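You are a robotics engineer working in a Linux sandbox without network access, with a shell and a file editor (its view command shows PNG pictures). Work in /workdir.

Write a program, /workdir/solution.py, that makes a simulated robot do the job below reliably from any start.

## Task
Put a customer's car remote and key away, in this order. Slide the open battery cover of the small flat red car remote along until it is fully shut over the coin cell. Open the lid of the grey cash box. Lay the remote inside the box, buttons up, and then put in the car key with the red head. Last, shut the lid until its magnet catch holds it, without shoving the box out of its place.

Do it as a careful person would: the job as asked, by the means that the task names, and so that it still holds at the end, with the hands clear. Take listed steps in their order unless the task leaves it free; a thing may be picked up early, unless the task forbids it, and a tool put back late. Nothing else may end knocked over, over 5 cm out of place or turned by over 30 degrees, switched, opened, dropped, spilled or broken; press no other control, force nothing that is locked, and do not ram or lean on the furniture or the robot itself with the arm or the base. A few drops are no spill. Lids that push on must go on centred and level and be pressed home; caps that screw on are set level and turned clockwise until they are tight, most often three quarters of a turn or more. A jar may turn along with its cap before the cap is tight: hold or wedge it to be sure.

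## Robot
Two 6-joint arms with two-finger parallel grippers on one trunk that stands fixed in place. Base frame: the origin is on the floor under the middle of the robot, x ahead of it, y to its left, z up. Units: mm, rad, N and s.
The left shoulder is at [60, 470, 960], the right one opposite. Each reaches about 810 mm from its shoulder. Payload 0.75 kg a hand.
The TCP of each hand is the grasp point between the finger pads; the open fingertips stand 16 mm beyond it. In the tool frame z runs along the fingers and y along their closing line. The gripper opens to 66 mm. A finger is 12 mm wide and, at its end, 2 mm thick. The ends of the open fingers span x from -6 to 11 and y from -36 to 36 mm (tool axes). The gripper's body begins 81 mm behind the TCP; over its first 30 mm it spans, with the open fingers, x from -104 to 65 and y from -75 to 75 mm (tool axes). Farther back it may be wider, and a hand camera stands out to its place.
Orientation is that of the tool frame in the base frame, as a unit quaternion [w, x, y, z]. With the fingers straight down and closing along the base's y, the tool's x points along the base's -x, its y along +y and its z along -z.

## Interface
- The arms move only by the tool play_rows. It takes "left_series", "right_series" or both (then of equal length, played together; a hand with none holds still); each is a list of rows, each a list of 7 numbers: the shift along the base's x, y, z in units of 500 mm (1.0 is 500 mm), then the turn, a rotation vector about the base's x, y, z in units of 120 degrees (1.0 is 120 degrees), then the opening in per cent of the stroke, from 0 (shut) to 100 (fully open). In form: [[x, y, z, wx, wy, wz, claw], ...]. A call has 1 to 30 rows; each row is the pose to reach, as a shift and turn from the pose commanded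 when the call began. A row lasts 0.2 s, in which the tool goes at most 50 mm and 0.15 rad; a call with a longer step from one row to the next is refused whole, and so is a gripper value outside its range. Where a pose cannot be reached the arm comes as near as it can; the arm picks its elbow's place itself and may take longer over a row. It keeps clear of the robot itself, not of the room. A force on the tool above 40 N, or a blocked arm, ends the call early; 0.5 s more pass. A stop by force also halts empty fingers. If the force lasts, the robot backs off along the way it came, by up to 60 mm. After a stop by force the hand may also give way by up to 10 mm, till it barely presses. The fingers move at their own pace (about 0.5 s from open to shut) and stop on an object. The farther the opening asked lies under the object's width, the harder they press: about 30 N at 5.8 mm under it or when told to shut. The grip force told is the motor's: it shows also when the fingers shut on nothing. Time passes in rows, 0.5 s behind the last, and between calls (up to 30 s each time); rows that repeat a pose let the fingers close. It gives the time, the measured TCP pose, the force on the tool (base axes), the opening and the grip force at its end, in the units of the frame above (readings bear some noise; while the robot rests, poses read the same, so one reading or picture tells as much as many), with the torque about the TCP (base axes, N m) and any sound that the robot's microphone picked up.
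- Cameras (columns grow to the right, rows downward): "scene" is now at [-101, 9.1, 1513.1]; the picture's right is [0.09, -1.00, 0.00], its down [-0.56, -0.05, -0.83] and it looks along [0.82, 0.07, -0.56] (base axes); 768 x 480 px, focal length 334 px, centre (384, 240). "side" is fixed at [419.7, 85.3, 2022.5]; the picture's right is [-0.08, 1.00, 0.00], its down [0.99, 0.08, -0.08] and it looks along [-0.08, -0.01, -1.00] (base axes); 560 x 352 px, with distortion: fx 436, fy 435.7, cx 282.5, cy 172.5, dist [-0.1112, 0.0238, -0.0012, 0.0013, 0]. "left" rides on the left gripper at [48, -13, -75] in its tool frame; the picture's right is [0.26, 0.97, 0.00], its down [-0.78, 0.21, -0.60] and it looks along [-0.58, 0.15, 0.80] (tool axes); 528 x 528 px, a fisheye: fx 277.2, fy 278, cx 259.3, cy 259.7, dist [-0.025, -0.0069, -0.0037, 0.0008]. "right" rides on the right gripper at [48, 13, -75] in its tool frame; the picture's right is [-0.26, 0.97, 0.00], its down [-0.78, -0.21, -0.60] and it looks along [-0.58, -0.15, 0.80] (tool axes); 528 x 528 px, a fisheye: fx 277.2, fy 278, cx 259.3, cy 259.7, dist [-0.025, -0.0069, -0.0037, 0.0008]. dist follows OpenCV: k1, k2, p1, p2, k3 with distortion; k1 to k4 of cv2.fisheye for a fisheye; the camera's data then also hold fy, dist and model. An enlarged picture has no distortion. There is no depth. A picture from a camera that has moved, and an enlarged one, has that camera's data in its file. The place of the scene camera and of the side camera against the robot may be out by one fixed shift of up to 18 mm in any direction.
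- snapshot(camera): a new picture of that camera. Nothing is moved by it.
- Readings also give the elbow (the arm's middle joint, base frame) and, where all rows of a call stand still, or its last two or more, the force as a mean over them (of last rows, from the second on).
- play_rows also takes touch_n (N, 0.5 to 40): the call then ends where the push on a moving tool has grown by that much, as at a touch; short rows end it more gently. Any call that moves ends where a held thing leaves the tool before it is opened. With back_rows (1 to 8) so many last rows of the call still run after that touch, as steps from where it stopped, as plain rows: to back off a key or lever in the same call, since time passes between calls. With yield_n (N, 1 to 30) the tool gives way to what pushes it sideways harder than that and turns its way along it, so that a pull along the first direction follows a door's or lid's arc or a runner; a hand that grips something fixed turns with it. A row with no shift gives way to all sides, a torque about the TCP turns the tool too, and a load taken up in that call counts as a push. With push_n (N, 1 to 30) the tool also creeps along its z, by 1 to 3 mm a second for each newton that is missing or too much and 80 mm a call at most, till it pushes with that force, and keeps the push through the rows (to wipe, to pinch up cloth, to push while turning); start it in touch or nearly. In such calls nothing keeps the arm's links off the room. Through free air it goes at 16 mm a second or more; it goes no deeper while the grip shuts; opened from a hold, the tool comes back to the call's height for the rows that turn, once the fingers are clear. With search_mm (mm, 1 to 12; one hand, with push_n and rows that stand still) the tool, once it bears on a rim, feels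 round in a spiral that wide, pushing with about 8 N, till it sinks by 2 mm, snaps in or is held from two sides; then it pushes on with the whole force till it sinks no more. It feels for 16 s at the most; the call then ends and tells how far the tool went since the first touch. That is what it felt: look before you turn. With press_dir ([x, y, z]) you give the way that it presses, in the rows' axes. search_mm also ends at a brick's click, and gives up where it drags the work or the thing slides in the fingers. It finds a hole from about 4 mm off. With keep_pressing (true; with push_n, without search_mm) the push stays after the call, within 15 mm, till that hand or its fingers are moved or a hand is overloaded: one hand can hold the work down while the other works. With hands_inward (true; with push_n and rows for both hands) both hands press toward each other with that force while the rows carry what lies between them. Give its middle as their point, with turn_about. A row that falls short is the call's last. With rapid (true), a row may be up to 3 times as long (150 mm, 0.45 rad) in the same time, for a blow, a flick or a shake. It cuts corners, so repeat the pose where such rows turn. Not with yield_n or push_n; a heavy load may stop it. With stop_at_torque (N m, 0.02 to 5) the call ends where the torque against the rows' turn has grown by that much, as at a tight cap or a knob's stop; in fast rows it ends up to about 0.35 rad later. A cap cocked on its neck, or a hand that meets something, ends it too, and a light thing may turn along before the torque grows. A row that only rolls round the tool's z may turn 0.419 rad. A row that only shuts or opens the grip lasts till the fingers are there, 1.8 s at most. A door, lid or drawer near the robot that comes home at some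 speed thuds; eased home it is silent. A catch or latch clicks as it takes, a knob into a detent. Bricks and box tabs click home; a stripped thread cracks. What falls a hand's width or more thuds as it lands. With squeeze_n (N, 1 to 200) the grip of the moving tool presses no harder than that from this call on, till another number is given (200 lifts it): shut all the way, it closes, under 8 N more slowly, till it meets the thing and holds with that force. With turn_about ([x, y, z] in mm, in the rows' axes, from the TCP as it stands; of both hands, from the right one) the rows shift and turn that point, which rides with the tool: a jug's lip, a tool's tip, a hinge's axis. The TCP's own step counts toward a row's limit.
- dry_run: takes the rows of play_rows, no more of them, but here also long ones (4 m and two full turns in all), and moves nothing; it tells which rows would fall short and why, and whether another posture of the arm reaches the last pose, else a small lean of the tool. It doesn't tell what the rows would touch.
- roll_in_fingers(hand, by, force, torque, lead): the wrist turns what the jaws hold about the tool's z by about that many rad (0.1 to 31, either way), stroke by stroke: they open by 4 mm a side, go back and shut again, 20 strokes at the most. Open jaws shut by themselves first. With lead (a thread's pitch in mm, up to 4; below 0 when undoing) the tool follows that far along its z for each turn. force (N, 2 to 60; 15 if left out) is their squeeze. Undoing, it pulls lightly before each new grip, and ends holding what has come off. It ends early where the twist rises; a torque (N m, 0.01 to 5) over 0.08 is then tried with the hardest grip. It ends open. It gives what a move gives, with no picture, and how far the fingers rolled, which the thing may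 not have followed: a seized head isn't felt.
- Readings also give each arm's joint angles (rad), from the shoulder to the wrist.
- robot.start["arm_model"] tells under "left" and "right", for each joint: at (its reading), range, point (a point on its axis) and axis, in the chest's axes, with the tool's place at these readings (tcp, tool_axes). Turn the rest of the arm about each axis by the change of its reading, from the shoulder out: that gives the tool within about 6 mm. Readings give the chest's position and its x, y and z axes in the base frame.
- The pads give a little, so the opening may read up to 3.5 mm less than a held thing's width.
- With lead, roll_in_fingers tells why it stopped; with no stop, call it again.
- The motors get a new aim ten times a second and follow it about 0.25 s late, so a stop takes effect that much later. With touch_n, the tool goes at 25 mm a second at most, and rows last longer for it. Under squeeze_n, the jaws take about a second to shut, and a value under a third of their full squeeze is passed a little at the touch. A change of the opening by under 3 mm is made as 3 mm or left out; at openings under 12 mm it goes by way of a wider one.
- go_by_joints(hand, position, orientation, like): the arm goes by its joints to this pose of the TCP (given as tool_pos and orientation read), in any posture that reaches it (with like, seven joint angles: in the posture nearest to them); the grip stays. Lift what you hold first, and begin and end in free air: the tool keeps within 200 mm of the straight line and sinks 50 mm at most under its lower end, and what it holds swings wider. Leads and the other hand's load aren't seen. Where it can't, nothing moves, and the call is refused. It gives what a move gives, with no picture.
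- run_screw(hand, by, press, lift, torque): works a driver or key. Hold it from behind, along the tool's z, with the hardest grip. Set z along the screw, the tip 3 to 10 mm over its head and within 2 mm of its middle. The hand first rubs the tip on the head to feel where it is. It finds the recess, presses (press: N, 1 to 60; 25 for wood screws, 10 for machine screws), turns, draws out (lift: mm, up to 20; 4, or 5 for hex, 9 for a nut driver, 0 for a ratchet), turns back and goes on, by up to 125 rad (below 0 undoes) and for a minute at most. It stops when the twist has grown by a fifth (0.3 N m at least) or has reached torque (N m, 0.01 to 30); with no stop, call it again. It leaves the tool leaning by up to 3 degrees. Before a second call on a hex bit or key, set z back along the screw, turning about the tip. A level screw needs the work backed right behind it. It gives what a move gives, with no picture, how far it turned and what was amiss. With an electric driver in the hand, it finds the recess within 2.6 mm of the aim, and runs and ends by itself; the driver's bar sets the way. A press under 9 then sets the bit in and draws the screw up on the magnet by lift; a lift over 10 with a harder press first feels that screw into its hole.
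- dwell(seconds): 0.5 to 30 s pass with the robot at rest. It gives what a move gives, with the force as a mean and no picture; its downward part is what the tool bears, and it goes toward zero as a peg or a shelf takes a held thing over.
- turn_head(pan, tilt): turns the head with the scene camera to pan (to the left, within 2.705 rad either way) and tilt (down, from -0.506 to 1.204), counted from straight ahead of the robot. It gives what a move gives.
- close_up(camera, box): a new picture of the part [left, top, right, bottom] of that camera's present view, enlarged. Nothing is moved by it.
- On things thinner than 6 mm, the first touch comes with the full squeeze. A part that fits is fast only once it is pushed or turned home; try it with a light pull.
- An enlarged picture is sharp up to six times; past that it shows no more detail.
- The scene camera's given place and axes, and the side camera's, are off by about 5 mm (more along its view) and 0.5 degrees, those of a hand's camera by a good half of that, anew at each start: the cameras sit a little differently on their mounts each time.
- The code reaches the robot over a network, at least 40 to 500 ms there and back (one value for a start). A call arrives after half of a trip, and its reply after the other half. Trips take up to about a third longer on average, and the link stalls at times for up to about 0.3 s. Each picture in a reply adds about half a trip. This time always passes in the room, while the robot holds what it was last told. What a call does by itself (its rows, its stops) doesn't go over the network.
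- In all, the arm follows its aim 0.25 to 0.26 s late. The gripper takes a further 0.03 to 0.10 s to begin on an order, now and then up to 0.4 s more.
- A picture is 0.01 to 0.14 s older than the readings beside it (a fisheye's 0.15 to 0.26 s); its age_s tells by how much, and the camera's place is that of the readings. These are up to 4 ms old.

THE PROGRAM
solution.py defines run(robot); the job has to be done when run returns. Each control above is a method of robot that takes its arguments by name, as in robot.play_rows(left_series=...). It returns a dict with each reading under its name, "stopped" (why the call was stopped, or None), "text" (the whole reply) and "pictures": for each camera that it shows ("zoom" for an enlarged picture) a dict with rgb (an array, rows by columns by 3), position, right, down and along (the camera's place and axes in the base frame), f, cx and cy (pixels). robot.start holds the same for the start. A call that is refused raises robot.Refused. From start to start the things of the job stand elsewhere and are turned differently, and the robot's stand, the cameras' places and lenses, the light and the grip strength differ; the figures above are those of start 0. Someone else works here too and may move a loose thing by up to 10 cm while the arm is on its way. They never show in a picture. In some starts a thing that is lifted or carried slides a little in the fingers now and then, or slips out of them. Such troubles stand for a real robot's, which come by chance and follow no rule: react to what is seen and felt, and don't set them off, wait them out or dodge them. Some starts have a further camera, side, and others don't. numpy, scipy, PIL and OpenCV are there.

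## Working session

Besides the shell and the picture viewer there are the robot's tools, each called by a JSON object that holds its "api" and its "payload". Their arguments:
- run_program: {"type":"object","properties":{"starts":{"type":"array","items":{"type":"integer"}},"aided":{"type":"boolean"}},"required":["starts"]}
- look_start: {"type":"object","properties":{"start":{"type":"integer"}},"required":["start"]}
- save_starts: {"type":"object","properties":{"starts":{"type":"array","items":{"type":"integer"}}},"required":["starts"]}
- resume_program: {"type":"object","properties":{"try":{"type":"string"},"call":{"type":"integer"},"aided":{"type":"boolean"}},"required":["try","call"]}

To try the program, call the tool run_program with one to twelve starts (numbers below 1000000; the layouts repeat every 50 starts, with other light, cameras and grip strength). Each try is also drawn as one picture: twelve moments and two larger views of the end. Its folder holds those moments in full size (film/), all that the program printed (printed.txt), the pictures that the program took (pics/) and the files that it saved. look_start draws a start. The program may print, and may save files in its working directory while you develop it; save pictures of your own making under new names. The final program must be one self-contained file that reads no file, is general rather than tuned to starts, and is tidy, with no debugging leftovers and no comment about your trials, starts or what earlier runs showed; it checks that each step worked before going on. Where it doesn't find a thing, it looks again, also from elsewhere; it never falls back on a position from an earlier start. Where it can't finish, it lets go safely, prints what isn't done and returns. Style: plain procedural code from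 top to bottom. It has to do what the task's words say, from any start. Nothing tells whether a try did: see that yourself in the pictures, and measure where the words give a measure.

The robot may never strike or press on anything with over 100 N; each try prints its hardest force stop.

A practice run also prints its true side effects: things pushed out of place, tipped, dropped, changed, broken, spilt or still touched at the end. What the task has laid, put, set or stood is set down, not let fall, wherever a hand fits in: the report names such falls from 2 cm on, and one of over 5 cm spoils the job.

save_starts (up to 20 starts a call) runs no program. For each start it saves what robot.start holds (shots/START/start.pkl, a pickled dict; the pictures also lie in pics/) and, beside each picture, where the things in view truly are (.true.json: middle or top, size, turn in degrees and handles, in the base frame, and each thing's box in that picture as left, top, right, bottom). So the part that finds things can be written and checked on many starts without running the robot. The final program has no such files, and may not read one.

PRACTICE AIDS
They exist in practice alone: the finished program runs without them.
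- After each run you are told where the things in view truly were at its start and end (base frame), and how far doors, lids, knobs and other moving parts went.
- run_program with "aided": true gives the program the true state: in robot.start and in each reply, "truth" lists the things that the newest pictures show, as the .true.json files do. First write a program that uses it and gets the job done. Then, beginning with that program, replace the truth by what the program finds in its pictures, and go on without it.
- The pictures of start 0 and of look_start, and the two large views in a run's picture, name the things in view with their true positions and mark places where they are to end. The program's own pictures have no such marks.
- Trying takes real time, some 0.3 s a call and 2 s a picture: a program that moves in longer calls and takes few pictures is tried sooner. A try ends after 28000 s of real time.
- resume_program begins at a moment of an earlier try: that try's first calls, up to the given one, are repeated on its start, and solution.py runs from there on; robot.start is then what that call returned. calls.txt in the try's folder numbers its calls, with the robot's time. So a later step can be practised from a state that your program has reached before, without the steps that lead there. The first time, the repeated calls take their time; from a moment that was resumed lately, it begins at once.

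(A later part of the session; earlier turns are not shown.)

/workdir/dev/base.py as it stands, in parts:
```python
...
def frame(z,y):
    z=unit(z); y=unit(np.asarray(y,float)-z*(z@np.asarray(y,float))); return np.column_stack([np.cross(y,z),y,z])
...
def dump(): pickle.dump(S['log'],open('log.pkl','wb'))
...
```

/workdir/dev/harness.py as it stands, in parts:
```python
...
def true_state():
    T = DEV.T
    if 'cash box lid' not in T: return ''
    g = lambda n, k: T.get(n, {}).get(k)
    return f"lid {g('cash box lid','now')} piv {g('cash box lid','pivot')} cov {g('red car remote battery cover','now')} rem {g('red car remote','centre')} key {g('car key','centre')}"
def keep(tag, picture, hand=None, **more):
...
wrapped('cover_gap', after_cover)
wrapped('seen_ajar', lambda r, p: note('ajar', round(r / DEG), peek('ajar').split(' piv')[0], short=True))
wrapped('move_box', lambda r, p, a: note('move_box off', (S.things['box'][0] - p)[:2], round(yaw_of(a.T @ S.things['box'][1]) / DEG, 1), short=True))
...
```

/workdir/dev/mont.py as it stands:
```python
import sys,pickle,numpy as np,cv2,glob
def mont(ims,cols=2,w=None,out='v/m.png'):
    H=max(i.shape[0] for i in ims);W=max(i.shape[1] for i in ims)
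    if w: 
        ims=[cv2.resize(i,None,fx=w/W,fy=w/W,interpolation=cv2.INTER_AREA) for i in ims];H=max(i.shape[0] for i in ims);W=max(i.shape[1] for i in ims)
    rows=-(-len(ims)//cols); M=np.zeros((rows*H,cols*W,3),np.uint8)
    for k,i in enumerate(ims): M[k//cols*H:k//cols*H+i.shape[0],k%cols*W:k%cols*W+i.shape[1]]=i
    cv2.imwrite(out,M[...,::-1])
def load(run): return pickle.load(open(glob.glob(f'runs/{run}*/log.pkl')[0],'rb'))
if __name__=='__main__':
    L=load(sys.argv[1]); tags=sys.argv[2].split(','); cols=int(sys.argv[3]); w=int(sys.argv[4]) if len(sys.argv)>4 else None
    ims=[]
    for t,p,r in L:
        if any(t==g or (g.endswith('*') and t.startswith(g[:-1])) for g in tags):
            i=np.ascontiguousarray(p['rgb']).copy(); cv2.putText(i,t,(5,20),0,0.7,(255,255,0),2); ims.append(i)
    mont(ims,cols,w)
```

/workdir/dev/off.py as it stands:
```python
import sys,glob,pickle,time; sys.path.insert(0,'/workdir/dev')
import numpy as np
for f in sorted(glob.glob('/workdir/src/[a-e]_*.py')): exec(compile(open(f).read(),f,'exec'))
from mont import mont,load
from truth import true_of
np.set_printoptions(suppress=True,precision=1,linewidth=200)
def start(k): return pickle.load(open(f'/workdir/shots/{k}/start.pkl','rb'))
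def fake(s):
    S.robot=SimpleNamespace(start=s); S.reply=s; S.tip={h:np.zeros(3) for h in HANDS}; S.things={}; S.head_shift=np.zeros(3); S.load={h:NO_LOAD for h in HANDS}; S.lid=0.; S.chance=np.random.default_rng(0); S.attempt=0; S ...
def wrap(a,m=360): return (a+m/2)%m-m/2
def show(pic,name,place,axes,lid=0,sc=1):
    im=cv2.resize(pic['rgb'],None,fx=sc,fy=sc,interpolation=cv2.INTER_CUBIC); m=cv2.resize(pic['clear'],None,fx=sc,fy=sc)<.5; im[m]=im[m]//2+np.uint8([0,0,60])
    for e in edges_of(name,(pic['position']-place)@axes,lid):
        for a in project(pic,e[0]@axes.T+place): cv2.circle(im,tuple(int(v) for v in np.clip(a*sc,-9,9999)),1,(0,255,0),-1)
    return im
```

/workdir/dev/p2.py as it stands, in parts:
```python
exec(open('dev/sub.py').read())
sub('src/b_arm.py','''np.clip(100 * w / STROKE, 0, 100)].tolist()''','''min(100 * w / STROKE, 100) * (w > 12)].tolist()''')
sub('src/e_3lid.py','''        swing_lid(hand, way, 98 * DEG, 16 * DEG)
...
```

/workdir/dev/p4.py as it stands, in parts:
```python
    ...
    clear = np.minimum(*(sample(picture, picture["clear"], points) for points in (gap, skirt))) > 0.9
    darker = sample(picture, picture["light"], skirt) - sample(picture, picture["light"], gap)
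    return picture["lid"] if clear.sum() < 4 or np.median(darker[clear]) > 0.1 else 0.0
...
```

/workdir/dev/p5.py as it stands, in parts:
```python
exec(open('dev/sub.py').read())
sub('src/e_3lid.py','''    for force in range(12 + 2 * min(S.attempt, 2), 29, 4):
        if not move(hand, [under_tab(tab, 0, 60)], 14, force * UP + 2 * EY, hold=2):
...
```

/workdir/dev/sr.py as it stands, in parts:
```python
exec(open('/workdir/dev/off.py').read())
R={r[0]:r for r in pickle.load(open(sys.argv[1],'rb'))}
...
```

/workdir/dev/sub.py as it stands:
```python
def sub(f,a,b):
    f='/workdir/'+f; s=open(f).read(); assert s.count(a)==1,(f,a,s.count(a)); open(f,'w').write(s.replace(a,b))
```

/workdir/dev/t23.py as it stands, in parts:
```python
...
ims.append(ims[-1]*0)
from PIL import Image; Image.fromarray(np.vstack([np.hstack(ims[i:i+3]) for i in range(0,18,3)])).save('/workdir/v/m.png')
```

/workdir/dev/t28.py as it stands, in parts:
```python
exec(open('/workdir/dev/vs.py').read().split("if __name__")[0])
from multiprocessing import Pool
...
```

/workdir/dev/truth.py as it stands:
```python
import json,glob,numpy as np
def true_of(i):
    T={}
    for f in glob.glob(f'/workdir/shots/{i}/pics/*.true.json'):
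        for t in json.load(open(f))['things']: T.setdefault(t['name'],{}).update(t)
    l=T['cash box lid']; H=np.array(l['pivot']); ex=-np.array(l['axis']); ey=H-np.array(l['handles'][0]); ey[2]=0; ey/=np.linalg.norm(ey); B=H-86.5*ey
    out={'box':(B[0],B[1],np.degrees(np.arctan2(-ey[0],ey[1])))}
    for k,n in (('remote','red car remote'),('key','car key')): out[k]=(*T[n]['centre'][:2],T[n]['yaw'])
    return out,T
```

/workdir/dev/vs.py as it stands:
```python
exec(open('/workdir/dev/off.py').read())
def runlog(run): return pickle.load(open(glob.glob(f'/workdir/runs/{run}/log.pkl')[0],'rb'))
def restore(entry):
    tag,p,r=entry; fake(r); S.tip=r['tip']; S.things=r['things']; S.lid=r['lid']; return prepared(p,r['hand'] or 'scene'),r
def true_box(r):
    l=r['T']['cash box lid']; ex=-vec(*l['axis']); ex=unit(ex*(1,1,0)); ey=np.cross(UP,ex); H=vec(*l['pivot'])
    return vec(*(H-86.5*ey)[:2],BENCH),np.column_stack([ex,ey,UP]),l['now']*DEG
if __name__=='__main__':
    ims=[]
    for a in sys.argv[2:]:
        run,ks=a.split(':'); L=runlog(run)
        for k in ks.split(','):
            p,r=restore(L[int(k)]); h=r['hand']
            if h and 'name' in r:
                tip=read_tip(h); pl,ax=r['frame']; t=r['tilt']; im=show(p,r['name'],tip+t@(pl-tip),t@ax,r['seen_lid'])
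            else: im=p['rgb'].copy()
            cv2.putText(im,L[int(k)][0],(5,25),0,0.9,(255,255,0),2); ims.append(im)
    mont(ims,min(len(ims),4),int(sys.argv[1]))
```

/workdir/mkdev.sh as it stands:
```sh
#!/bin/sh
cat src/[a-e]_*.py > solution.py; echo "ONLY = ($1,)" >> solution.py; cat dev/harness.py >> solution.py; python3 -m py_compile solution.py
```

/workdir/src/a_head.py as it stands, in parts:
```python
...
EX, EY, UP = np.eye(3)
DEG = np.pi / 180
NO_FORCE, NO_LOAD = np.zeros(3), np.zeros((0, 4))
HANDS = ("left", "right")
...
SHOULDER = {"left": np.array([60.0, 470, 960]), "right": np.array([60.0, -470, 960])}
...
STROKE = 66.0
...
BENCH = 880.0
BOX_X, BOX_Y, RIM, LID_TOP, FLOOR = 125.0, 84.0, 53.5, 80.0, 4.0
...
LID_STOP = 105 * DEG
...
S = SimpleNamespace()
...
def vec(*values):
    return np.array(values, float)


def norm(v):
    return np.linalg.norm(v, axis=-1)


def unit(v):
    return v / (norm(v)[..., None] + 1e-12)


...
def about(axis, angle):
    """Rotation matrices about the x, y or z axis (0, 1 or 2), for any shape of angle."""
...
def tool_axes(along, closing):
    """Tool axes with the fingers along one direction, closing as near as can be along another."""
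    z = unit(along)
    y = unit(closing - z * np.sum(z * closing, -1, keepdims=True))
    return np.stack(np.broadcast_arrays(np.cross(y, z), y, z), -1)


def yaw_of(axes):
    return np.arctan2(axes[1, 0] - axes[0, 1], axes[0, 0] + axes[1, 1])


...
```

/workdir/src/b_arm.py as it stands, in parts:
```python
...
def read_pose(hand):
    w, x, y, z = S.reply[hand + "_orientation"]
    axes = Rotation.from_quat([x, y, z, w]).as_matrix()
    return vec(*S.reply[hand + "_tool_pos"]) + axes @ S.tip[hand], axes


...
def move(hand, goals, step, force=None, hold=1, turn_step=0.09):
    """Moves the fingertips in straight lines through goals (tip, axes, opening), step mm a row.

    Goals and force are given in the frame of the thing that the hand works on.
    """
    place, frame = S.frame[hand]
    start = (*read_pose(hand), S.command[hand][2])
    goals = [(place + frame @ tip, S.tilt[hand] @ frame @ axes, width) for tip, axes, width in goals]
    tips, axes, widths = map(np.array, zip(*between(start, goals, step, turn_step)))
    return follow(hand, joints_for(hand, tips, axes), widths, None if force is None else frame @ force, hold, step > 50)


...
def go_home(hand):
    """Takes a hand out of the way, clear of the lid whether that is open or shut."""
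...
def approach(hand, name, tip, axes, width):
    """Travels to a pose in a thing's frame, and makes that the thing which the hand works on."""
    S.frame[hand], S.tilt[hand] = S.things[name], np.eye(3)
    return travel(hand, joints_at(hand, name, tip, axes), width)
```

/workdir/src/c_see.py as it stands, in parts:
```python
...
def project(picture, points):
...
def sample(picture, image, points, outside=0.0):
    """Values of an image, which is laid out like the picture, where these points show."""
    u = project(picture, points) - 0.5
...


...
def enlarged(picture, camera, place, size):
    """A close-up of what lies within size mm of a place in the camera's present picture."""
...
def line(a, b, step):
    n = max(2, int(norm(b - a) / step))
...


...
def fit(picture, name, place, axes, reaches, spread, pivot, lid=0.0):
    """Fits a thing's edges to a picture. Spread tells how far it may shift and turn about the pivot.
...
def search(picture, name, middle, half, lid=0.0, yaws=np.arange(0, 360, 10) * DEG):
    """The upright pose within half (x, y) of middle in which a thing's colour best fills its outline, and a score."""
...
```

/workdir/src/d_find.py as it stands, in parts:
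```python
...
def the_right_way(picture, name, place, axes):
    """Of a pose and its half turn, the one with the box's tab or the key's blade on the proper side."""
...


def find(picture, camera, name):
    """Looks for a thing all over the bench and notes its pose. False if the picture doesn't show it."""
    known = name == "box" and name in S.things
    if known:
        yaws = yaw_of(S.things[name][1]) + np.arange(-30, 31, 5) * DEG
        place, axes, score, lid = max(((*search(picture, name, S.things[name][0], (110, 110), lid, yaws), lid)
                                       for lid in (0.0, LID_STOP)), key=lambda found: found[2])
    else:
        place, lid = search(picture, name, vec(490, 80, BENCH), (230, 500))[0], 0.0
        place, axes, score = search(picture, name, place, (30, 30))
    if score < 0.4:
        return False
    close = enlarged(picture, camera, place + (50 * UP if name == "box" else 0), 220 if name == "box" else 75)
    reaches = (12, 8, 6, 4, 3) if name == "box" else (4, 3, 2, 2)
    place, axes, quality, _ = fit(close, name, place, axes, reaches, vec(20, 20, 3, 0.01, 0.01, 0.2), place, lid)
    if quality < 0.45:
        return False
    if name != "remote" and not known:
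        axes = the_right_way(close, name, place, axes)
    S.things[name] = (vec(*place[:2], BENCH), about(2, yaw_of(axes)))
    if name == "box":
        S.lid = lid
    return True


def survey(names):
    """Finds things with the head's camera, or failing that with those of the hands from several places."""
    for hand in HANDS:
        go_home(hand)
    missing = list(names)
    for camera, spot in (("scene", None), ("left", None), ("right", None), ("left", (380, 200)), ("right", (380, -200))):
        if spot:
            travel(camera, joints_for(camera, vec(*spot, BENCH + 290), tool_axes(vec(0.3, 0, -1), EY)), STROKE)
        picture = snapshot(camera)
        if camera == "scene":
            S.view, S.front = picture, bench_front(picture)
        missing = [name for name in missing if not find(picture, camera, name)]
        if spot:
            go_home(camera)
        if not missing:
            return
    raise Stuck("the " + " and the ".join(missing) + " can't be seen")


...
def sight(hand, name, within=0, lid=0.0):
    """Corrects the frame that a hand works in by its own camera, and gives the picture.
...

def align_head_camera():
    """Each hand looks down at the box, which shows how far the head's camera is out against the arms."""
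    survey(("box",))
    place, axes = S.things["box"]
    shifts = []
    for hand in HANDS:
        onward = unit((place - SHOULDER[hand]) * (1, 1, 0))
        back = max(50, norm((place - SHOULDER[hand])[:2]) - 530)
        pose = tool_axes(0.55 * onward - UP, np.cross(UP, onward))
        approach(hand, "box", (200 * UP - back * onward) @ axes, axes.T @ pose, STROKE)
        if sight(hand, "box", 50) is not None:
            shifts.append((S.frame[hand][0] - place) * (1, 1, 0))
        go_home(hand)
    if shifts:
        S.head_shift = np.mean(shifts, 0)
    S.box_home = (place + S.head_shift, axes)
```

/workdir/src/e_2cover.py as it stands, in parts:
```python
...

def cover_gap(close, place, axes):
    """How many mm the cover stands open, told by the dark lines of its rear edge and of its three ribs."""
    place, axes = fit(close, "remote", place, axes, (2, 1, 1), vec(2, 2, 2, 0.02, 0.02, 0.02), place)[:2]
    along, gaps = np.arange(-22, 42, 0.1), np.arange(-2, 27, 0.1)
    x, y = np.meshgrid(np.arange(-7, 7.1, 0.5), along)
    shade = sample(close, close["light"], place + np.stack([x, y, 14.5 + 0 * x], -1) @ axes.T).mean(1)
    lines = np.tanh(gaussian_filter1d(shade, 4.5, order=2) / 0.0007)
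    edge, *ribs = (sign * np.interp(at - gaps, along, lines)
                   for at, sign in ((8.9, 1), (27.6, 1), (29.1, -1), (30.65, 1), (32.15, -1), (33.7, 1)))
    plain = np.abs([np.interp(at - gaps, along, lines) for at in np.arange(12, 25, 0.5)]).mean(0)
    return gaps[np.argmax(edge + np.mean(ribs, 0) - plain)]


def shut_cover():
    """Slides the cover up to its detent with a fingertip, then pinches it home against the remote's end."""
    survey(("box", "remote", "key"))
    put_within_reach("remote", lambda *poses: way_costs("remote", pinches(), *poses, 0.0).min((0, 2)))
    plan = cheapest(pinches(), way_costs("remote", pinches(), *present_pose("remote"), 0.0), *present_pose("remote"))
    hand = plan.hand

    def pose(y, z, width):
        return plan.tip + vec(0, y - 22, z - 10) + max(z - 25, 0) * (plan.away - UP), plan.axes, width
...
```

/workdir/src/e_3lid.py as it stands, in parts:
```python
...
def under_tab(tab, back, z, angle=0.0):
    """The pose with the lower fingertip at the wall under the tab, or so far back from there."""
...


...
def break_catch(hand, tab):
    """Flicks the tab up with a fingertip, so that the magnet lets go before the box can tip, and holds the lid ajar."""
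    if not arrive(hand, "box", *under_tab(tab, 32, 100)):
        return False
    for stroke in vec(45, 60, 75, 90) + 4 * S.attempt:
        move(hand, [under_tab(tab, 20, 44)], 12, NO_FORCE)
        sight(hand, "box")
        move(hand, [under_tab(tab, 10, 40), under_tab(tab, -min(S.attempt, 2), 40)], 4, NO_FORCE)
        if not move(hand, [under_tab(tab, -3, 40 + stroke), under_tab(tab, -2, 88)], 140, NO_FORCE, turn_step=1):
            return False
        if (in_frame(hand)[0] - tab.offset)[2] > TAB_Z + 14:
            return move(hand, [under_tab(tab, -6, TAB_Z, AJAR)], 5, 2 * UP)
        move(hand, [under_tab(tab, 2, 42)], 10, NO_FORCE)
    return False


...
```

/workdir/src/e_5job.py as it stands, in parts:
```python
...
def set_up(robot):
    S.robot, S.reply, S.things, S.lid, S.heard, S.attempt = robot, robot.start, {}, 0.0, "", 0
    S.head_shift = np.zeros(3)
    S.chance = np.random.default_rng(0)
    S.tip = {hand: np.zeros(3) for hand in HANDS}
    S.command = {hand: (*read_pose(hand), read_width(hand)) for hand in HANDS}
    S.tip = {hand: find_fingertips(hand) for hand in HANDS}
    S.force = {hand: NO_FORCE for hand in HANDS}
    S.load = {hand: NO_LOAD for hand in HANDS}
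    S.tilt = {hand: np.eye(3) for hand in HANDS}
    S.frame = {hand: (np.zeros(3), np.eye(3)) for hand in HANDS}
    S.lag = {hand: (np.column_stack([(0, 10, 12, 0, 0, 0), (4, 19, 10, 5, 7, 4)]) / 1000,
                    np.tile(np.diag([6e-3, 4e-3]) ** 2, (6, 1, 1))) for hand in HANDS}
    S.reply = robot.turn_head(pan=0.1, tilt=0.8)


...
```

```bash
cd /workdir && cat > /tmp/ed.py <<'E'
exec(open('dev/sub.py').read())
s=open('src/d_find.py').read(); a=s.index('def find(picture'); b=s.index('def survey')
open('src/d_find.py','w').write(s[:a]+'''def resting_place(picture, place):
    """Where a thing lies that shows at a place on the bench: there, on the shut lid or in the open box."""
    box_place, box_axes = S.things["box"]
    nearer = place + (picture["position"] - place) * (FLOOR if S.lid else LID_TOP) / (picture["position"][2] - BENCH)
    return nearer if np.all(np.abs((nearer - box_place) @ box_axes)[:2] < (BOX_X, BOX_Y)) else place


def box_has_moved(pose):
    """What the box bears has gone with it; so has its own place, if it was someone else who moved it."""
    def along(place, axes):
        return pose[0] + rotation @ (place - old_place), rotation @ axes

    old_place, old_axes = S.things["box"]
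    rotation = pose[1] @ old_axes.T
    S.things.update({name: along(*borne) for name, borne in S.things.items() if borne[0][2] > BENCH + 1})
    if S.box_home and not S.worked and norm(pose[0] - old_place) > 25:
        S.box_home = along(*S.box_home)


def find(picture, camera, name):
    """Looks for a thing all over the bench and notes its pose. False if the picture doesn't show it."""
    known = name == "box" and name in S.things
    if known:
        yaws = yaw_of(S.things[name][1]) + np.arange(-30, 31, 5) * DEG
        place, axes, score, lid = max(((*search(picture, name, S.things[name][0], (110, 110), lid, yaws), lid)
                                       for lid in (0.0, LID_STOP)), key=lambda found: found[2])
    else:
        place, lid = search(picture, name, vec(490, 80, BENCH), (230, 500))[0], 0.0
        place, axes, score = search(picture, name, place if name == "box" else resting_place(picture, place), (30, 30))
    if score < 0.4:
        return False
    close, level = enlarged(picture, camera, place + (50 * UP if name == "box" else 0), 220 if name == "box" else 75), place[2]
    reaches = (12, 8, 6, 4, 3) if name == "box" else (4, 3, 2, 2)
    place, axes, quality, _ = fit(close, name, place, axes, reaches, vec(20, 20, 3, 0.01, 0.01, 0.2), place, lid)
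    if quality < 0.45:
        return False
    if name != "remote" and not known:
        axes = the_right_way(close, name, place, axes)
    pose = (vec(*place[:2], level), about(2, yaw_of(axes)))
    if known:
        box_has_moved(pose)
        S.lid = lid
    S.things[name] = pose
    return True


'''+s[b:])
sub('src/d_find.py','''        if not missing:
            return
''','''        if not missing:
            S.worked = False
            return
''')
s=open('src/d_find.py').read(); a=s.index('def align_head_camera')
open('src/d_find.py','w').write(s[:a]+'''def seen_by_hand(hand):
    """How far from its noted place a hand finds the box when it looks down at it. None if it doesn't find it."""
    place, axes = S.things["box"]
    onward = unit((place - SHOULDER[hand]) * (1, 1, 0))
    back = max(50, norm((place - SHOULDER[hand])[:2]) - 530)
    pose = tool_axes(0.55 * onward - UP, np.cross(UP, onward))
    approach(hand, "box", (200 * UP - back * onward) @ axes, axes.T @ pose, STROKE)
    picture = sight(hand, "box", 50)
    go_home(hand)
    return None if picture is None else (S.frame[hand][0] - place) * (1, 1, 0)


def align_head_camera():
    """Measures how far the head's camera is out against the arms, and notes the box's own place."""
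    survey(("box",))
    for _ in range(3):
        place = S.things["box"][0]
        shifts = [shift for shift in map(seen_by_hand, HANDS) if shift is not None]
        survey(("box",))
        if shifts and norm(S.things["box"][0] - place) < 6:
            S.head_shift = np.mean(shifts, 0)
            break
    place, axes = S.things["box"]
    S.box_home = S.things["box"] = (place + S.head_shift, axes)


''')
sub('src/b_arm.py','''    place, frame = S.frame[hand]
    start = (*read_pose(hand), S.command[hand][2])
''','''    (place, frame), S.worked = S.frame[hand], True
    start = (*read_pose(hand), S.command[hand][2])
''')
sub('src/e_5job.py','''    S.head_shift = np.zeros(3)
''','''    S.head_shift, S.box_home, S.worked = np.zeros(3), None, False
''')
sub('src/e_3lid.py','''        if not move(hand, [under_tab(tab, -3, 40 + stroke), under_tab(tab, -2, 88)], 140, NO_FORCE, turn_step=1):
            return False
''','''        move(hand, [under_tab(tab, -3, 40 + stroke), under_tab(tab, -2, 88)], 140, NO_FORCE, turn_step=1)
''')
E
python3 /tmp/ed.py; sed -i 's/S.head_shift=np.zeros(3);/S.head_shift=np.zeros(3); S.box_home=None; S.worked=False;/' dev/off.py; sed -n '/cover/,/== shut-cov/p' runs/053_start71/log.txt | cut -c1-170 | head -60
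```

```text
   33 cover 24.1 24.0
   36  move l at [ 4.3 -1.5 33.9] w0.0 g24 F[-19   7   1] e [ 1.7 -1.7  0.7]
   36 sight#7 remote ok q0.79 lid0 d [ 7.2  4.7 -4.4] tilt [-0.9  7.8  0. ] tip [ 6.4 -1.8 34.5]
   38  move l at [ 6.4 -2.4 27.2] w0.0 g24 F[ 5 -1  7] e [ 2.5 -2.3  4. ]
   40  move l at [ 4.7 -0.7 19.3] w0.0 g23 F[ 8 -3 16] e [ 0.8 -0.6  1.1]
   43  move l at [ 3.6 19.9 19.9] w0.0 g24 F[20 -7  6] e [-0.3 -3.1  1.6]
   44  move l at [ 5.2 19.4 45.8] w0.0 g24 F[ 1  0 -9] e [ 1.6 -0.5  0.9]
   46  move l at [-4.9 15.3 53. ] w65.6 g0 F[23 -5 -2] e [-1.1 -1.2 -5.2]
   46 sight#8 remote ok q0.79 lid0 d [ 6.9  8.3 -4.2] tilt [-0.7  7.9  0. ] tip [-2.4 12.7 52.8]
   46 cover 26.0 4.0
   49  move l at [ 6.  -1.4 37.3] w0.0 g26 F[-18   7   0] e [3.4 0.3 4.1]
   49 sight#10 remote ok q0.81 lid0 d [ 6.5  9.7 -4.9] tilt [-0.7  7.5  0. ] tip [ 7.1 -2.3 38. ]
   52  move l at [ 2.5 -2.9 20.9] w0.0 g26 F[ 5 -1  7] e [-1.3 -0.9 -2.3]
   53  move l at [ 2.1 -1.8 17.6] w0.0 g26 F[ 9 -5 16] e [-1.7  0.2 -0.6]
   56  move l at [ 0.8 20.4 18.5] w0.0 g26 F[19 -8  5] e [-3.  -2.6  0.2]
   58  move l at [ 2.9 19.7 47.9] w0.0 g26 F[-1  0 -9] e [ 2.1 -0.7  4.4]
   59  move l at [-3.8 16.9 57.8] w66.0 g0 F[22 -6 -3] e [ 0.   0.4 -0.4]
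   59 sight#11 remote ok q0.82 lid0 d [18.4 30.7 -4.5] tilt [-0.7  7.7  0. ] tip [-0.2 -7.  57.4]
   59 cover 26.0 4.0
   62  move l at [ 1.3 -1.2 32.3] w0.0 g26 F[ 4 -2  8] e [-1.3  0.6 -0.9]
   62 sight#13 remote ok q0.78 lid0 d [19.2 32.  -4.3] tilt [-0.8  7.5  0. ] tip [ 1.4 -2.6 32.1]
   64  move l at [ 2.8 -1.8 23. ] w0.0 g26 F[ 3 -1  6] e [-1.   0.2 -0.3]
   66  move l at [ 2.8 -1.5 17.7] w0.0 g26 F[-2 -1 16] e [-1.1  0.5 -0.6]
   69  move l at [ 1.2 17.3 18.3] w0.0 g26 F[19 -8  4] e [-2.6 -5.7  0.1]
   70  move l at [ 4.7 17.5 48.9] w0.0 g26 F[ -2   1 -11] e [3.4 0.2 5.6]
   72  move l at [-2.8 14.8 61.1] w66.0 g0 F[21 -4 -2] e [ 1.  -1.7  2.9]
   72 sight#14 remote ok q0.82 lid0 d [26.4 44.1 -4.2] tilt [-1.   7.3  0. ] tip [-1.   0.8 61. ]
   72 cover 3.8 4.0
   75  move l at [ 2.8 17.8 34.5] w49.6 g0 F[ 3 -3  9] e [-0.3 -4.3  3.3]
   75 sight#16 remote ok q0.79 lid0 d [28.2 44.2 -3.7] tilt [-1.3  7.4  0. ] tip [ 1.4 16.7 34. ]
   77  move l at [ 5.  17.2 30.2] w49.3 g0 F[ 1 -7 14] e [ 1.2 -4.8 10. ]
   80  move l at [ 3.7 18.3 15.5] w49.3 g0 F[-6 -4 14] e [-0.2 -3.7  2.3]
   81  stay l at [ 3.  18.4 15.4] w49.6 g0 F[ 2 -5  8]
   81 HEARD thud
   84  stay l at [ 2.6 21.2 16.4] w29.9 g33 F[ 3 -1 10]
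   86  stay l at [ 2.5 21.9 16.1] w45.6 g0 F[-11   2   0]
   88  move l at [ 5.7 23.6 38.7] w45.9 g0 F[  0   0 -10] e [ 3.2  1.8 -2.4]
   89  move l at [-2.6 19.5 53.3] w66.0 g0 F[20 -4 -3] e [ 1.3  3.1 -5. ]
   89 sight#17 remote ok q0.80 lid0 d [19.  38.7 -3.6] tilt [-1.2  7.8  0. ] tip [-1.3 29.4 53.2]
   89 cover -0.1 0.0
   92  move l at [-8.2 31.6 96.7] w66.0 g0 F[ -2   0 -10] e [3.2 0.2 3.5]
   92 == shut-bat True [533 91 -91]
   96  travel l e [-3.9 -0.3  9.8] q [0.0, -0.14, 1.39, 0.0, 1.89, 0.0]
   96 survey#19 @62 {'b': [531, 100, -91], 'r': [390, -3, -47], 'k': [386, 135, 91]} lid 0 | lid -0.0 piv [619.0, 90.0, 935.0] cov 0.0 rem [390.0, -11.0, 886.0] key [394.
  108  travel r e [ 3.8 -1.  -7.5] q [0.99, 0.65, 1.0, -0.11, 1.11, 0.28]
  108 sight#20 remote ok q0.95 lid0 d [ 1.7  2.1 -4.2] tilt [-1.4 -3.9  0. ] tip [  3.2 -10.6  94.6]
  110  move r at [-0.3 -3.7 36.6] w62.9 g0 F[0 1 5] e [-0.3 -3.  -1.3]
  110 sight#21 remote ok q0.95 lid0 d [-1.1  4.2 -2.3] tilt [-1.7 -4.2  0. ] tip [ 3.1 -3.3 34.7]
  112  move r at [ 0.9  5.3 12.5] w62.9 g0 F[  3 -15   2] e [ 0.9  0.6 -0.4]
  114  move r at [1.  4.8 3.6] w62.6 g0 F[-1  2 18] e [1.  0.1 4.7]
  116  stay r at [0.8 4.6 3.7] w62.9 g0 F[-1  6  6]
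  118  stay r at [2.9 4.9 3.7] w39.4 g33 F[-2  3  4]
  121  move r at [-0.5 -8.5 76. ] w39.4 g32 F[  1  -1 -10] e [-0.5 -1.1 -5. ]
  125  travel r e [ 0.3 -1.8 -3.3] q [0.91, 0.65, 1.05, 0.26, 1.14, -0.73]
  128  move r at [  99.3 -173.1   16.8] w39.4 g32 F[-3  4  6] e [-0.2  0.7 -0.1]
  130  move r at [  97.9 -173.2   -1.4] w39.4 g31 F[-7  6 14] e [ 0.6  0.6 -0.3]
  132  move r at [  96.6 -172.6   -1.3] w39.4 g32 F[-5  5 19] e [-0.8  1.2  7.8]
  134  stay r at [  97.  -172.8   -0.8] w54.1 g0 F[ 6 -5 -1]
  137  move r at [ 107.2 -171.8   65.8] w54.1 g0 F[ 2 -2 -9] e [-0.6  0.9 -3.4]
  137 sight#22 remote ok q0.96 lid0 d [0. 0. 0.] tilt [-2.4 -4.4  0. ] tip [-1.7 -6.2 72.7]
```

```bash
cd /workdir && cat > dev/t29.py <<'E'
exec(open('/workdir/dev/vs.py').read().split("if __name__")[0])
ims=[]
for a in sys.argv[1:]:
    run,k=a.split(':'); p,r=restore(runlog(run)[int(k)]); pl,ax=r['pose']
    pl,ax=fit(p,"remote",pl,ax,(2,1,1),vec(2,2,2,.02,.02,.02),pl)[:2]
    x,y=np.meshgrid(np.arange(-24,24,.25),np.arange(46,-44,-.25)); u=project(p,pl+np.stack([x,y,14.5+0*x],-1)@ax.T)-.5
    im=cv2.remap(p['rgb'],u[...,0].astype('f4'),u[...,1].astype('f4'),cv2.INTER_LINEAR); g=cover_gap(p,*r['pose'])
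    cv2.putText(im,f"{g:.0f}/{r['T']['red car remote battery cover']['now']:.0f}",(5,25),0,0.8,(255,255,0),2)
    for yy in (8.9,27.6,30.65,33.7): cv2.line(im,(0,int((46-yy+r['T']['red car remote battery cover']['now'])*4)),(25,int((46-yy+r['T']['red car remote battery cover']['now'])*4)),(0,255,0),1)
    ims.append(im)
cv2.imwrite('/workdir/v/m.png',np.hstack(ims)[...,::-1])
E
OMP_NUM_THREADS=1 python3 dev/t29.py 053_start71:6 053_start71:9 053_start71:12 053_start71:15 053_start71:18; grep -h " cover " runs/05[23]*/log.txt | awk '{d=$3-$4; if (d>1.2||d<-1.2) print; n++} END {print n}'
```

```text
   46 cover 26.0 4.0
   59 cover 26.0 4.0
62
```

View /workdir/v/m.png

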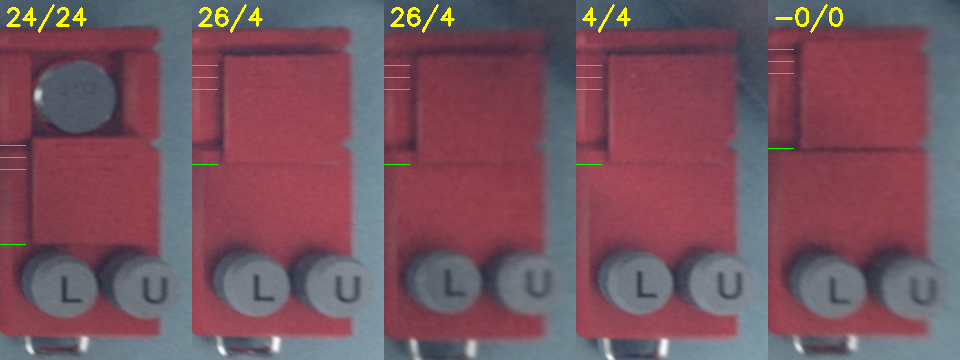

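```bash
cd /workdir && cat > dev/t30.py <<'E'
exec(open('/workdir/dev/vs.py').read().split("if __name__")[0])
out=[]
for f in sorted(glob.glob('/workdir/runs/0[345]*/log.pkl')):
    try: L=pickle.load(open(f,'rb'))
    except Exception: continue
    for k,e in enumerate(L):
        if not e[0].endswith('_zoom') or 'pose' not in e[2]: continue
        p,r=restore(e); pl,ax=r['pose']
        pl,ax=fit(p,"remote",pl,ax,(2,1,1),vec(2,2,2,.02,.02,.02),pl)[:2]
        along=np.arange(-22,42,0.1); x,y=np.meshgrid(np.arange(-7,7.1,.5),along); P=pl+np.stack([x,y,14.5+0*x],-1)@ax.T
        out.append((f.split('/')[-2]+f':{k}',r['T']['red car remote battery cover']['now'],sample(p,p['light'],P).mean(1),sample(p,p['is_red'],P).mean(1)))
pickle.dump(out,open('/tmp/prof.pkl','wb')); print(len(out))
out.sort(key=lambda o:o[1])
im=np.array([np.clip(128+400*(o[2]-np.median(o[2][350:450])),0,255) for o in out]).astype('u1'); im2=np.array([255*o[3] for o in out]).astype('u1')
cv2.imwrite('/workdir/v/m.png',cv2.resize(np.hstack([im,im2]),None,fx=1,fy=4,interpolation=cv2.INTER_NEAREST)); print([round(o[1],1) for o in out][::6])
E
OMP_NUM_THREADS=1 python3 dev/t30.py
```

```text
62
[0.0, 0.0, 0.0, 0.0, 4.0, 4.0, 4.0, 24.0, 24.0, 24.0, 24.0]
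```

View /workdir/v/m.png

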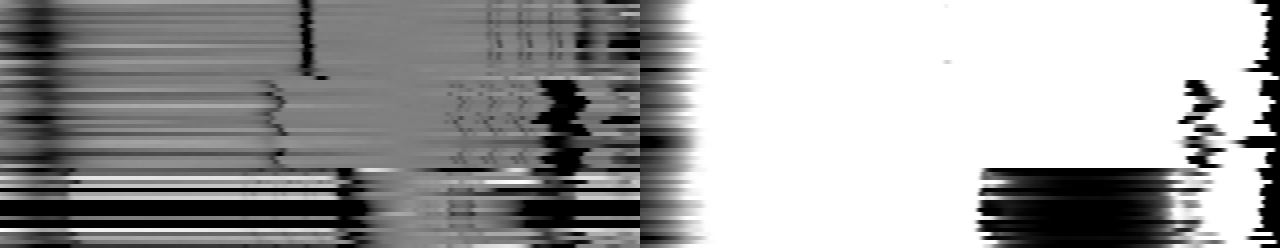

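```bash
cd /workdir && cat > /tmp/ed.py <<'E'
s=open('src/e_2cover.py').read(); a=s.index('def cover_gap'); b=s.index('def shut_cover')
open('src/e_2cover.py','w').write(s[:a]+'''def cover_gap(close, place, axes):
    """How many mm the cover stands open: told by the part of the bay left bare, its rear edge and its three ribs."""
    place, axes = fit(close, "remote", place, axes, (2, 1, 1), vec(2, 2, 2, 0.02, 0.02, 0.02), place)[:2]
    along, gaps = np.arange(-22, 35.5, 0.1), np.arange(-2, 27, 0.1)
    x, y = np.meshgrid(np.arange(-7, 7.1, 0.5), along)
    shade, red = (sample(close, close[measure], place + np.stack([x, y, 14.5 + 0 * x], -1) @ axes.T).mean(1)
                  for measure in ("light", "is_red"))
    darker = np.average(shade, weights=red * (along > -10) + 1e-6) - shade
    laid_bare = np.maximum(1 - red, np.clip((darker - 0.08) / 0.15, 0, 1))
    bay = (along > 36 - gaps[:, None]) @ (laid_bare - 0.5) / 10
    lines = np.tanh(gaussian_filter1d(shade, 4.5, order=2) / 0.0007)
    edge, *ribs = (sign * np.interp(at - gaps, along, lines)
                   for at, sign in ((8.9, 1), (27.6, 1), (29.1, -1), (30.65, 1), (32.15, -1), (33.7, 1)))
    return gaps[np.argmax(bay + edge + np.mean(ribs, 0))]


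'''+s[b:])
E
python3 /tmp/ed.py; cat > dev/t31.py <<'E'
exec(open('/workdir/dev/off.py').read())
src=open('/workdir/src/e_2cover.py').read()
body=src[src.index('    darker ='):src.index('    return gaps')]
R=[]
for name,true,shade,red in pickle.load(open('/tmp/prof.pkl','rb')):
    along,gaps=np.arange(-22,35.5,.1),np.arange(-2,27,.1); shade,red=shade[:len(along)],red[:len(along)]
    exec('if 1:\n'+body); sc=bay+edge+np.mean(ribs,0); g=gaps[np.argmax(sc)]
    R.append((true,g,sc.max()-sc[np.abs(gaps-true)>1.5 if true<10 else np.abs(gaps-true)>4].max(),name))
for t in (0,4,24):
    r=[x for x in R if abs(x[0]-t)<1]; print(t,len(r),'est',min(x[1] for x in r),max(x[1] for x in r),'margins',np.sort([x[2] for x in r])[:6])
E
python3 dev/t31.py
```

```text
0 20 est -1.0999999999999992 0.6000000000000023 margins [0.8 1.5 1.6 1.6 1.7 1.7]
4 22 est 2.8000000000000043 4.600000000000006 margins [0.2 0.4 0.4 0.7 0.9 1.5]
24 20 est 23.300000000000022 24.800000000000026 margins [1.7 1.9 2.1 2.3 2.5 2.6]
```

```bash
cd /workdir && sed -i "s/wrapped('seen_ajar', lambda r, p:/wrapped('seen_ajar', lambda r, h:/" dev/harness.py && sh mkdev.sh 0,1,2,3,4,5
```

```text
(no output)
```

{"api": "run_program", "payload": {"starts": [51,60,66,67,72,74,75,77,78,79,81,83], "aided": true}}

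```text
start 51: the program ran to its end; ended at 329 s after 164 calls; force stops 0; side effects: none; picture: runs/056_start51/film.png
truly, at the start (base frame, mm): red car remote battery cover middle [336.0, -190.0, 894.0], slid to 24.0 (shut 0.0, open 24.0); cash box lid middle [438.0, -19.0, 956.0], turned to -0.0 degrees (shut 0.0, open 105.0); red car remote middle [335.0, -191.0, 886.0], turned 139.0 degrees; car key middle [311.0, 208.0, 883.0], turned -104.0 degrees; blister pack middle [450.0, 469.0, 884.0], turned -87.0 degrees; blister pack middle [451.0, 379.0, 884.0], turned -88.0 degrees; blister pack middle [451.0, 559.0, 884.0], turned -91.0 degrees; access card middle [497.0, -422.0, 883.0], turned -91.0 degrees; access card middle [497.0, -318.0, 883.0], turned -91.0 degrees; card tray middle [530.0, -370.0, 886.0], turned -90.0 degrees; coin cell middle [321.0, -208.0, 890.0], turned 139.0 degrees; access card middle [563.0, -422.0, 883.0], turned -89.0 degrees; battery pack middle [520.0, -670.0, 906.0], turned -82.0 degrees; red car remote lock button middle [358.0, -179.0, 896.0], slid to -0.0 (shut 0.0, open 2.0); red car remote unlock button middle [343.0, -167.0, 896.0], slid to -0.0 (shut 0.0, open 2.0); access card middle [563.0, -318.0, 883.0], turned -90.0 degrees
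truly, at the end (base frame, mm): red car remote battery cover middle [393.0, 12.0, 898.0], slid to 0.0 (shut 0.0, open 24.0); cash box lid middle [430.0, -22.0, 956.0], turned to -0.0 degrees (shut 0.0, open 105.0); red car remote middle [390.0, -10.0, 890.0], turned -9.0 degrees; car key middle [474.0, -32.0, 887.0], turned -8.0 degrees; blister pack middle [450.0, 469.0, 884.0], turned -87.0 degrees; blister pack middle [451.0, 559.0, 884.0], turned -91.0 degrees; blister pack middle [451.0, 379.0, 884.0], turned -88.0 degrees; access card middle [497.0, -422.0, 883.0], turned -91.0 degrees; access card middle [497.0, -318.0, 883.0], turned -91.0 degrees; card tray middle [530.0, -370.0, 886.0], turned -90.0 degrees; access card middle [563.0, -422.0, 883.0], turned -89.0 degrees; battery pack middle [520.0, -670.0, 906.0], turned -82.0 degrees; access card middle [563.0, -318.0, 883.0], turned -90.0 degrees
truly, parts that move: red car remote battery cover slides from 0 (shut) to 24 (open) mm: 24 at the start, -0 to 24 on the way, 0 at the end; cash box lid turns from 0 (shut) to 105 (open) degrees: -0 at the start, -0 to 105 on the way, -0 at the end; red car remote lock button slides from 0 (shut) to 2 (open) mm: -0 at the start, -0 to -0 on the way, -0 at the end; red car remote unlock button slides from 0 (shut) to 2 (open) mm: -0 at the start, -0 to -0 on the way, -0 at the end; label printer print button slides from 0 (shut) to 2 (open) mm: -0 at the start, -0 to -0 on the way, -0 at the end; electronics bench cards drawer slides from 0 (shut) to 330 (open) mm: 0 at the start, 0 to 0 on the way, 0 at the end; label printer lid turns from 0 (shut) to 100 (open) degrees: -0 at the start, -0 to -0 on the way, -0 at the end; heat sealer arm turns from 0 (shut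) to 28 (open) degrees: -0 at the start, -0 to -0 on the way, -0 at the end
32 cover 24.2 24.0; 43 cover 4.1 4.0; 50 HEARD thud; 58 cover -0.2 0.0; 60 == shut-bat True [438 -17 -10]; 93 hold_box l True 0 lid -0.0; 108 break_catch r True 1 lid 19.5; 120 ajar 21 lid 21.2; 155 == open-box True [448 -5 -9]; 194 carry remote r c1 True; 194 == layi-rem True [448 -5 -9]; 239 carry key l c3 True; 239 == putt-key True [448 -4 -9]; 271 HEARD click; 288 == shut-box True [447 -2 -10]; 328 move_box off [-7.5 -2.7] -0.1; 328 == leav-box True [430 -20 -10]

start 60: the program ran to its end; ended at 390 s after 158 calls; force stops 0; side effects: none; picture: runs/056_start60/film.png
truly, at the start (base frame, mm): red car remote battery cover middle [382.0, -250.0, 894.0], slid to 24.0 (shut 0.0, open 24.0); cash box lid middle [435.0, -71.0, 956.0], turned to -0.0 degrees (shut 0.0, open 105.0); red car remote middle [380.0, -250.0, 886.0], turned 90.0 degrees; car key middle [347.0, 289.0, 883.0], turned -47.0 degrees; blister pack middle [451.0, 509.0, 884.0], turned -91.0 degrees; blister pack middle [450.0, 419.0, 884.0], turned -87.0 degrees; access card middle [497.0, -472.0, 883.0], turned -91.0 degrees; blister pack middle [451.0, 329.0, 884.0], turned -88.0 degrees; red car remote lock button middle [404.0, -259.0, 896.0], slid to -0.0 (shut 0.0, open 2.0); coin cell middle [358.0, -250.0, 890.0], turned 90.0 degrees; access card middle [497.0, -368.0, 883.0], turned -91.0 degrees; card tray middle [530.0, -420.0, 886.0], turned -90.0 degrees; red car remote unlock button middle [404.0, -240.0, 896.0], slid to -0.0 (shut 0.0, open 2.0); access card middle [563.0, -472.0, 883.0], turned -89.0 degrees; access card middle [563.0, -368.0, 883.0], turned -90.0 degrees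; battery pack middle [520.0, -720.0, 906.0], turned -82.0 degrees
truly, at the end (base frame, mm): red car remote battery cover middle [455.0, -71.0, 898.0], slid to 0.0 (shut 0.0, open 24.0); cash box lid middle [438.0, -75.0, 956.0], turned to -0.0 degrees (shut 0.0, open 105.0); red car remote middle [458.0, -48.0, 890.0], turned 174.0 degrees; cash box top [436.0, -74.0, 884.0], turned 73.0 degrees; car key middle [396.0, -87.0, 887.0], turned -106.0 degrees; blister pack middle [451.0, 509.0, 884.0], turned -91.0 degrees; blister pack middle [450.0, 419.0, 884.0], turned -87.0 degrees; access card middle [497.0, -472.0, 883.0], turned -91.0 degrees; blister pack middle [451.0, 329.0, 884.0], turned -88.0 degrees; access card middle [497.0, -368.0, 883.0], turned -91.0 degrees; card tray middle [530.0, -420.0, 886.0], turned -90.0 degrees; access card middle [563.0, -472.0, 883.0], turned -89.0 degrees; access card middle [563.0, -368.0, 883.0], turned -90.0 degrees; battery pack middle [520.0, -720.0, 906.0], turned -82.0 degrees; key record middle [450.0, 780.0, 880.0], its own corners [[336.0, 648.0, 880.0], [545.0, 633.0, 880.0], [564.0, 912.0, 880.0], [355.0, 927.0, 880.0]], 100% lying open
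truly, parts that move: red car remote battery cover slides from 0 (shut) to 24 (open) mm: 24 at the start, -0 to 24 on the way, 0 at the end; cash box lid turns from 0 (shut) to 105 (open) degrees: -0 at the start, -0 to 105 on the way, -0 at the end; red car remote lock button slides from 0 (shut) to 2 (open) mm: -0 at the start, -0 to -0 on the way, -0 at the end; red car remote unlock button slides from 0 (shut) to 2 (open) mm: -0 at the start, -0 to -0 on the way, -0 at the end; electronics bench cards drawer slides from 0 (shut) to 330 (open) mm: 0 at the start, 0 to 0 on the way, 0 at the end; label printer print button slides from 0 (shut) to 2 (open) mm: -0 at the start, -0 to -0 on the way, -0 at the end; label printer lid turns from 0 (shut) to 100 (open) degrees: -0 at the start, -0 to -0 on the way, -0 at the end
41 cover 24.6 24.0; 57 cover 3.3 3.9; 68 HEARD thud; 78 cover 0.2 0.0; 81 == shut-bat True [433 -70 73]; 113 hold_box l True 0 lid -0.0; 133 break_catch r True 1 lid 19.5; 152 ajar 20 lid 19.7; 191 == open-box True [410 -71 71]; 241 carry remote r c0 True; 241 == layi-rem True [412 -71 71]; 298 carry key l c122 True; 298 == putt-key True [413 -71 72]; 333 HEARD click; 348 == shut-box True [412 -73 70]; 388 move_box off [ 3.2 -4.2] 0.1; 388 == leav-box True [436 -74 73]

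start 66: the program ran to its end; ended at 641 s after 290 calls; force stops 1, the hardest at 40 N; side effects: none; picture: runs/056_start66/film.png
truly, at the start (base frame, mm): red car remote battery cover middle [364.0, -124.0, 894.0], slid to 24.0 (shut 0.0, open 24.0); cash box lid middle [455.0, 99.0, 956.0], turned to -0.0 degrees (shut 0.0, open 105.0); red car remote middle [363.0, -124.0, 886.0], turned 82.0 degrees; car key middle [383.0, 279.0, 883.0], turned -28.0 degrees; blister pack middle [451.0, 429.0, 884.0], turned -88.0 degrees; blister pack middle [450.0, 519.0, 884.0], turned -87.0 degrees; blister pack middle [451.0, 609.0, 884.0], turned -91.0 degrees; access card middle [497.0, -372.0, 883.0], turned -91.0 degrees; battery pack middle [520.0, -620.0, 906.0], turned -82.0 degrees; card tray middle [530.0, -320.0, 886.0], turned -90.0 degrees; access card middle [563.0, -372.0, 883.0], turned -89.0 degrees; access card middle [497.0, -268.0, 883.0], turned -91.0 degrees; battery pack middle [510.0, -730.0, 906.0], turned -95.0 degrees; access card middle [563.0, -268.0, 883.0], turned -90.0 degrees; red car remote lock button middle [385.0, -137.0, 896.0], slid to -0.0 (shut 0.0, open 2.0); coin cell middle [341.0, -121.0, 890.0], turned 82.0 degrees
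truly, at the end (base frame, mm): red car remote battery cover middle [401.0, 92.0, 898.0], slid to 0.0 (shut 0.0, open 24.0); cash box lid middle [450.0, 96.0, 956.0], turned to -0.0 degrees (shut 0.0, open 105.0); red car remote middle [409.0, 114.0, 890.0], turned 161.0 degrees; car key middle [494.0, 72.0, 887.0], turned 142.0 degrees; blister pack middle [451.0, 429.0, 884.0], turned -88.0 degrees; blister pack middle [450.0, 519.0, 884.0], turned -87.0 degrees; blister pack middle [451.0, 609.0, 884.0], turned -91.0 degrees; access card middle [497.0, -372.0, 883.0], turned -91.0 degrees; battery pack middle [520.0, -620.0, 906.0], turned -82.0 degrees; card tray middle [530.0, -320.0, 886.0], turned -90.0 degrees; access card middle [563.0, -372.0, 883.0], turned -89.0 degrees; access card middle [497.0, -268.0, 883.0], turned -91.0 degrees; battery pack middle [510.0, -730.0, 906.0], turned -95.0 degrees; access card middle [563.0, -268.0, 883.0], turned -90.0 degrees
truly, parts that move: red car remote battery cover slides from 0 (shut) to 24 (open) mm: 24 at the start, -0 to 24 on the way, 0 at the end; cash box lid turns from 0 (shut) to 105 (open) degrees: -0 at the start, -0 to 105 on the way, -0 at the end; red car remote lock button slides from 0 (shut) to 2 (open) mm: -0 at the start, -0 to -0 on the way, -0 at the end; red car remote unlock button slides from 0 (shut) to 2 (open) mm: -0 at the start, -0 to -0 on the way, -0 at the end; label printer print button slides from 0 (shut) to 2 (open) mm: -0 at the start, -0 to -0 on the way, -0 at the end; electronics bench cards drawer slides from 0 (shut) to 330 (open) mm: 0 at the start, 0 to 0 on the way, 0 at the end; label printer lid turns from 0 (shut) to 100 (open) degrees: -0 at the start, -0 to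 -0 on the way, -0 at the end; heat sealer arm turns from 0 (shut) to 28 (open) degrees: -0 at the start, -0 to -0 on the way, -0 at the end
32 cover 24.7 24.0; 43 cover 4.3 4.0; 51 STOP stopped in row 6 (right hand): the force on the tool passed its limit at 40 N (the reading; 51 HEARD thud, click; 58 cover 0.2 0.0; 60 == shut-bat True [456 101 -19]; 104 carry key l c0 True; 132 hold_box l True 0 lid -0.0; 155 break_catch r True 1 lid -0.0; 167 ajar 0 lid -0.0; 174 == open-box False [462 98 -18]; 232 hold_box l True 1 lid -0.0; 254 break_catch r True 2 lid -0.0; 266 ajar 0 lid -0.0; 272 == open-box False [467 97 -17]; 330 hold_box l True 2 lid -0.0; 355 break_catch r True 4 lid 15.2; 370 ajar 17 lid 17.5; 408 == open-box True [476 105 -17]; 433 STOP stopped in row 7 (right hand): the held thing left the tool; the commanded pose is now the; 436 carry remote r c4 False; 436 == layi-rem False [476 105 -17]; 500 carry remote r c4 True; 500 == layi-rem True [476 105 -17]; 546 carry key l c1 True; 546 == putt-key True [477 105 -17]; 579 HEARD click; 595 == shut-box True [477 109 -16]; 641 move_box off [-5.7 -2.6] 0.2; 641 == leav-box True [450 98 -19]

start 67: the program ran to its end; ended at 431 s after 183 calls; force stops 0; side effects: none; picture: runs/056_start67/film.png
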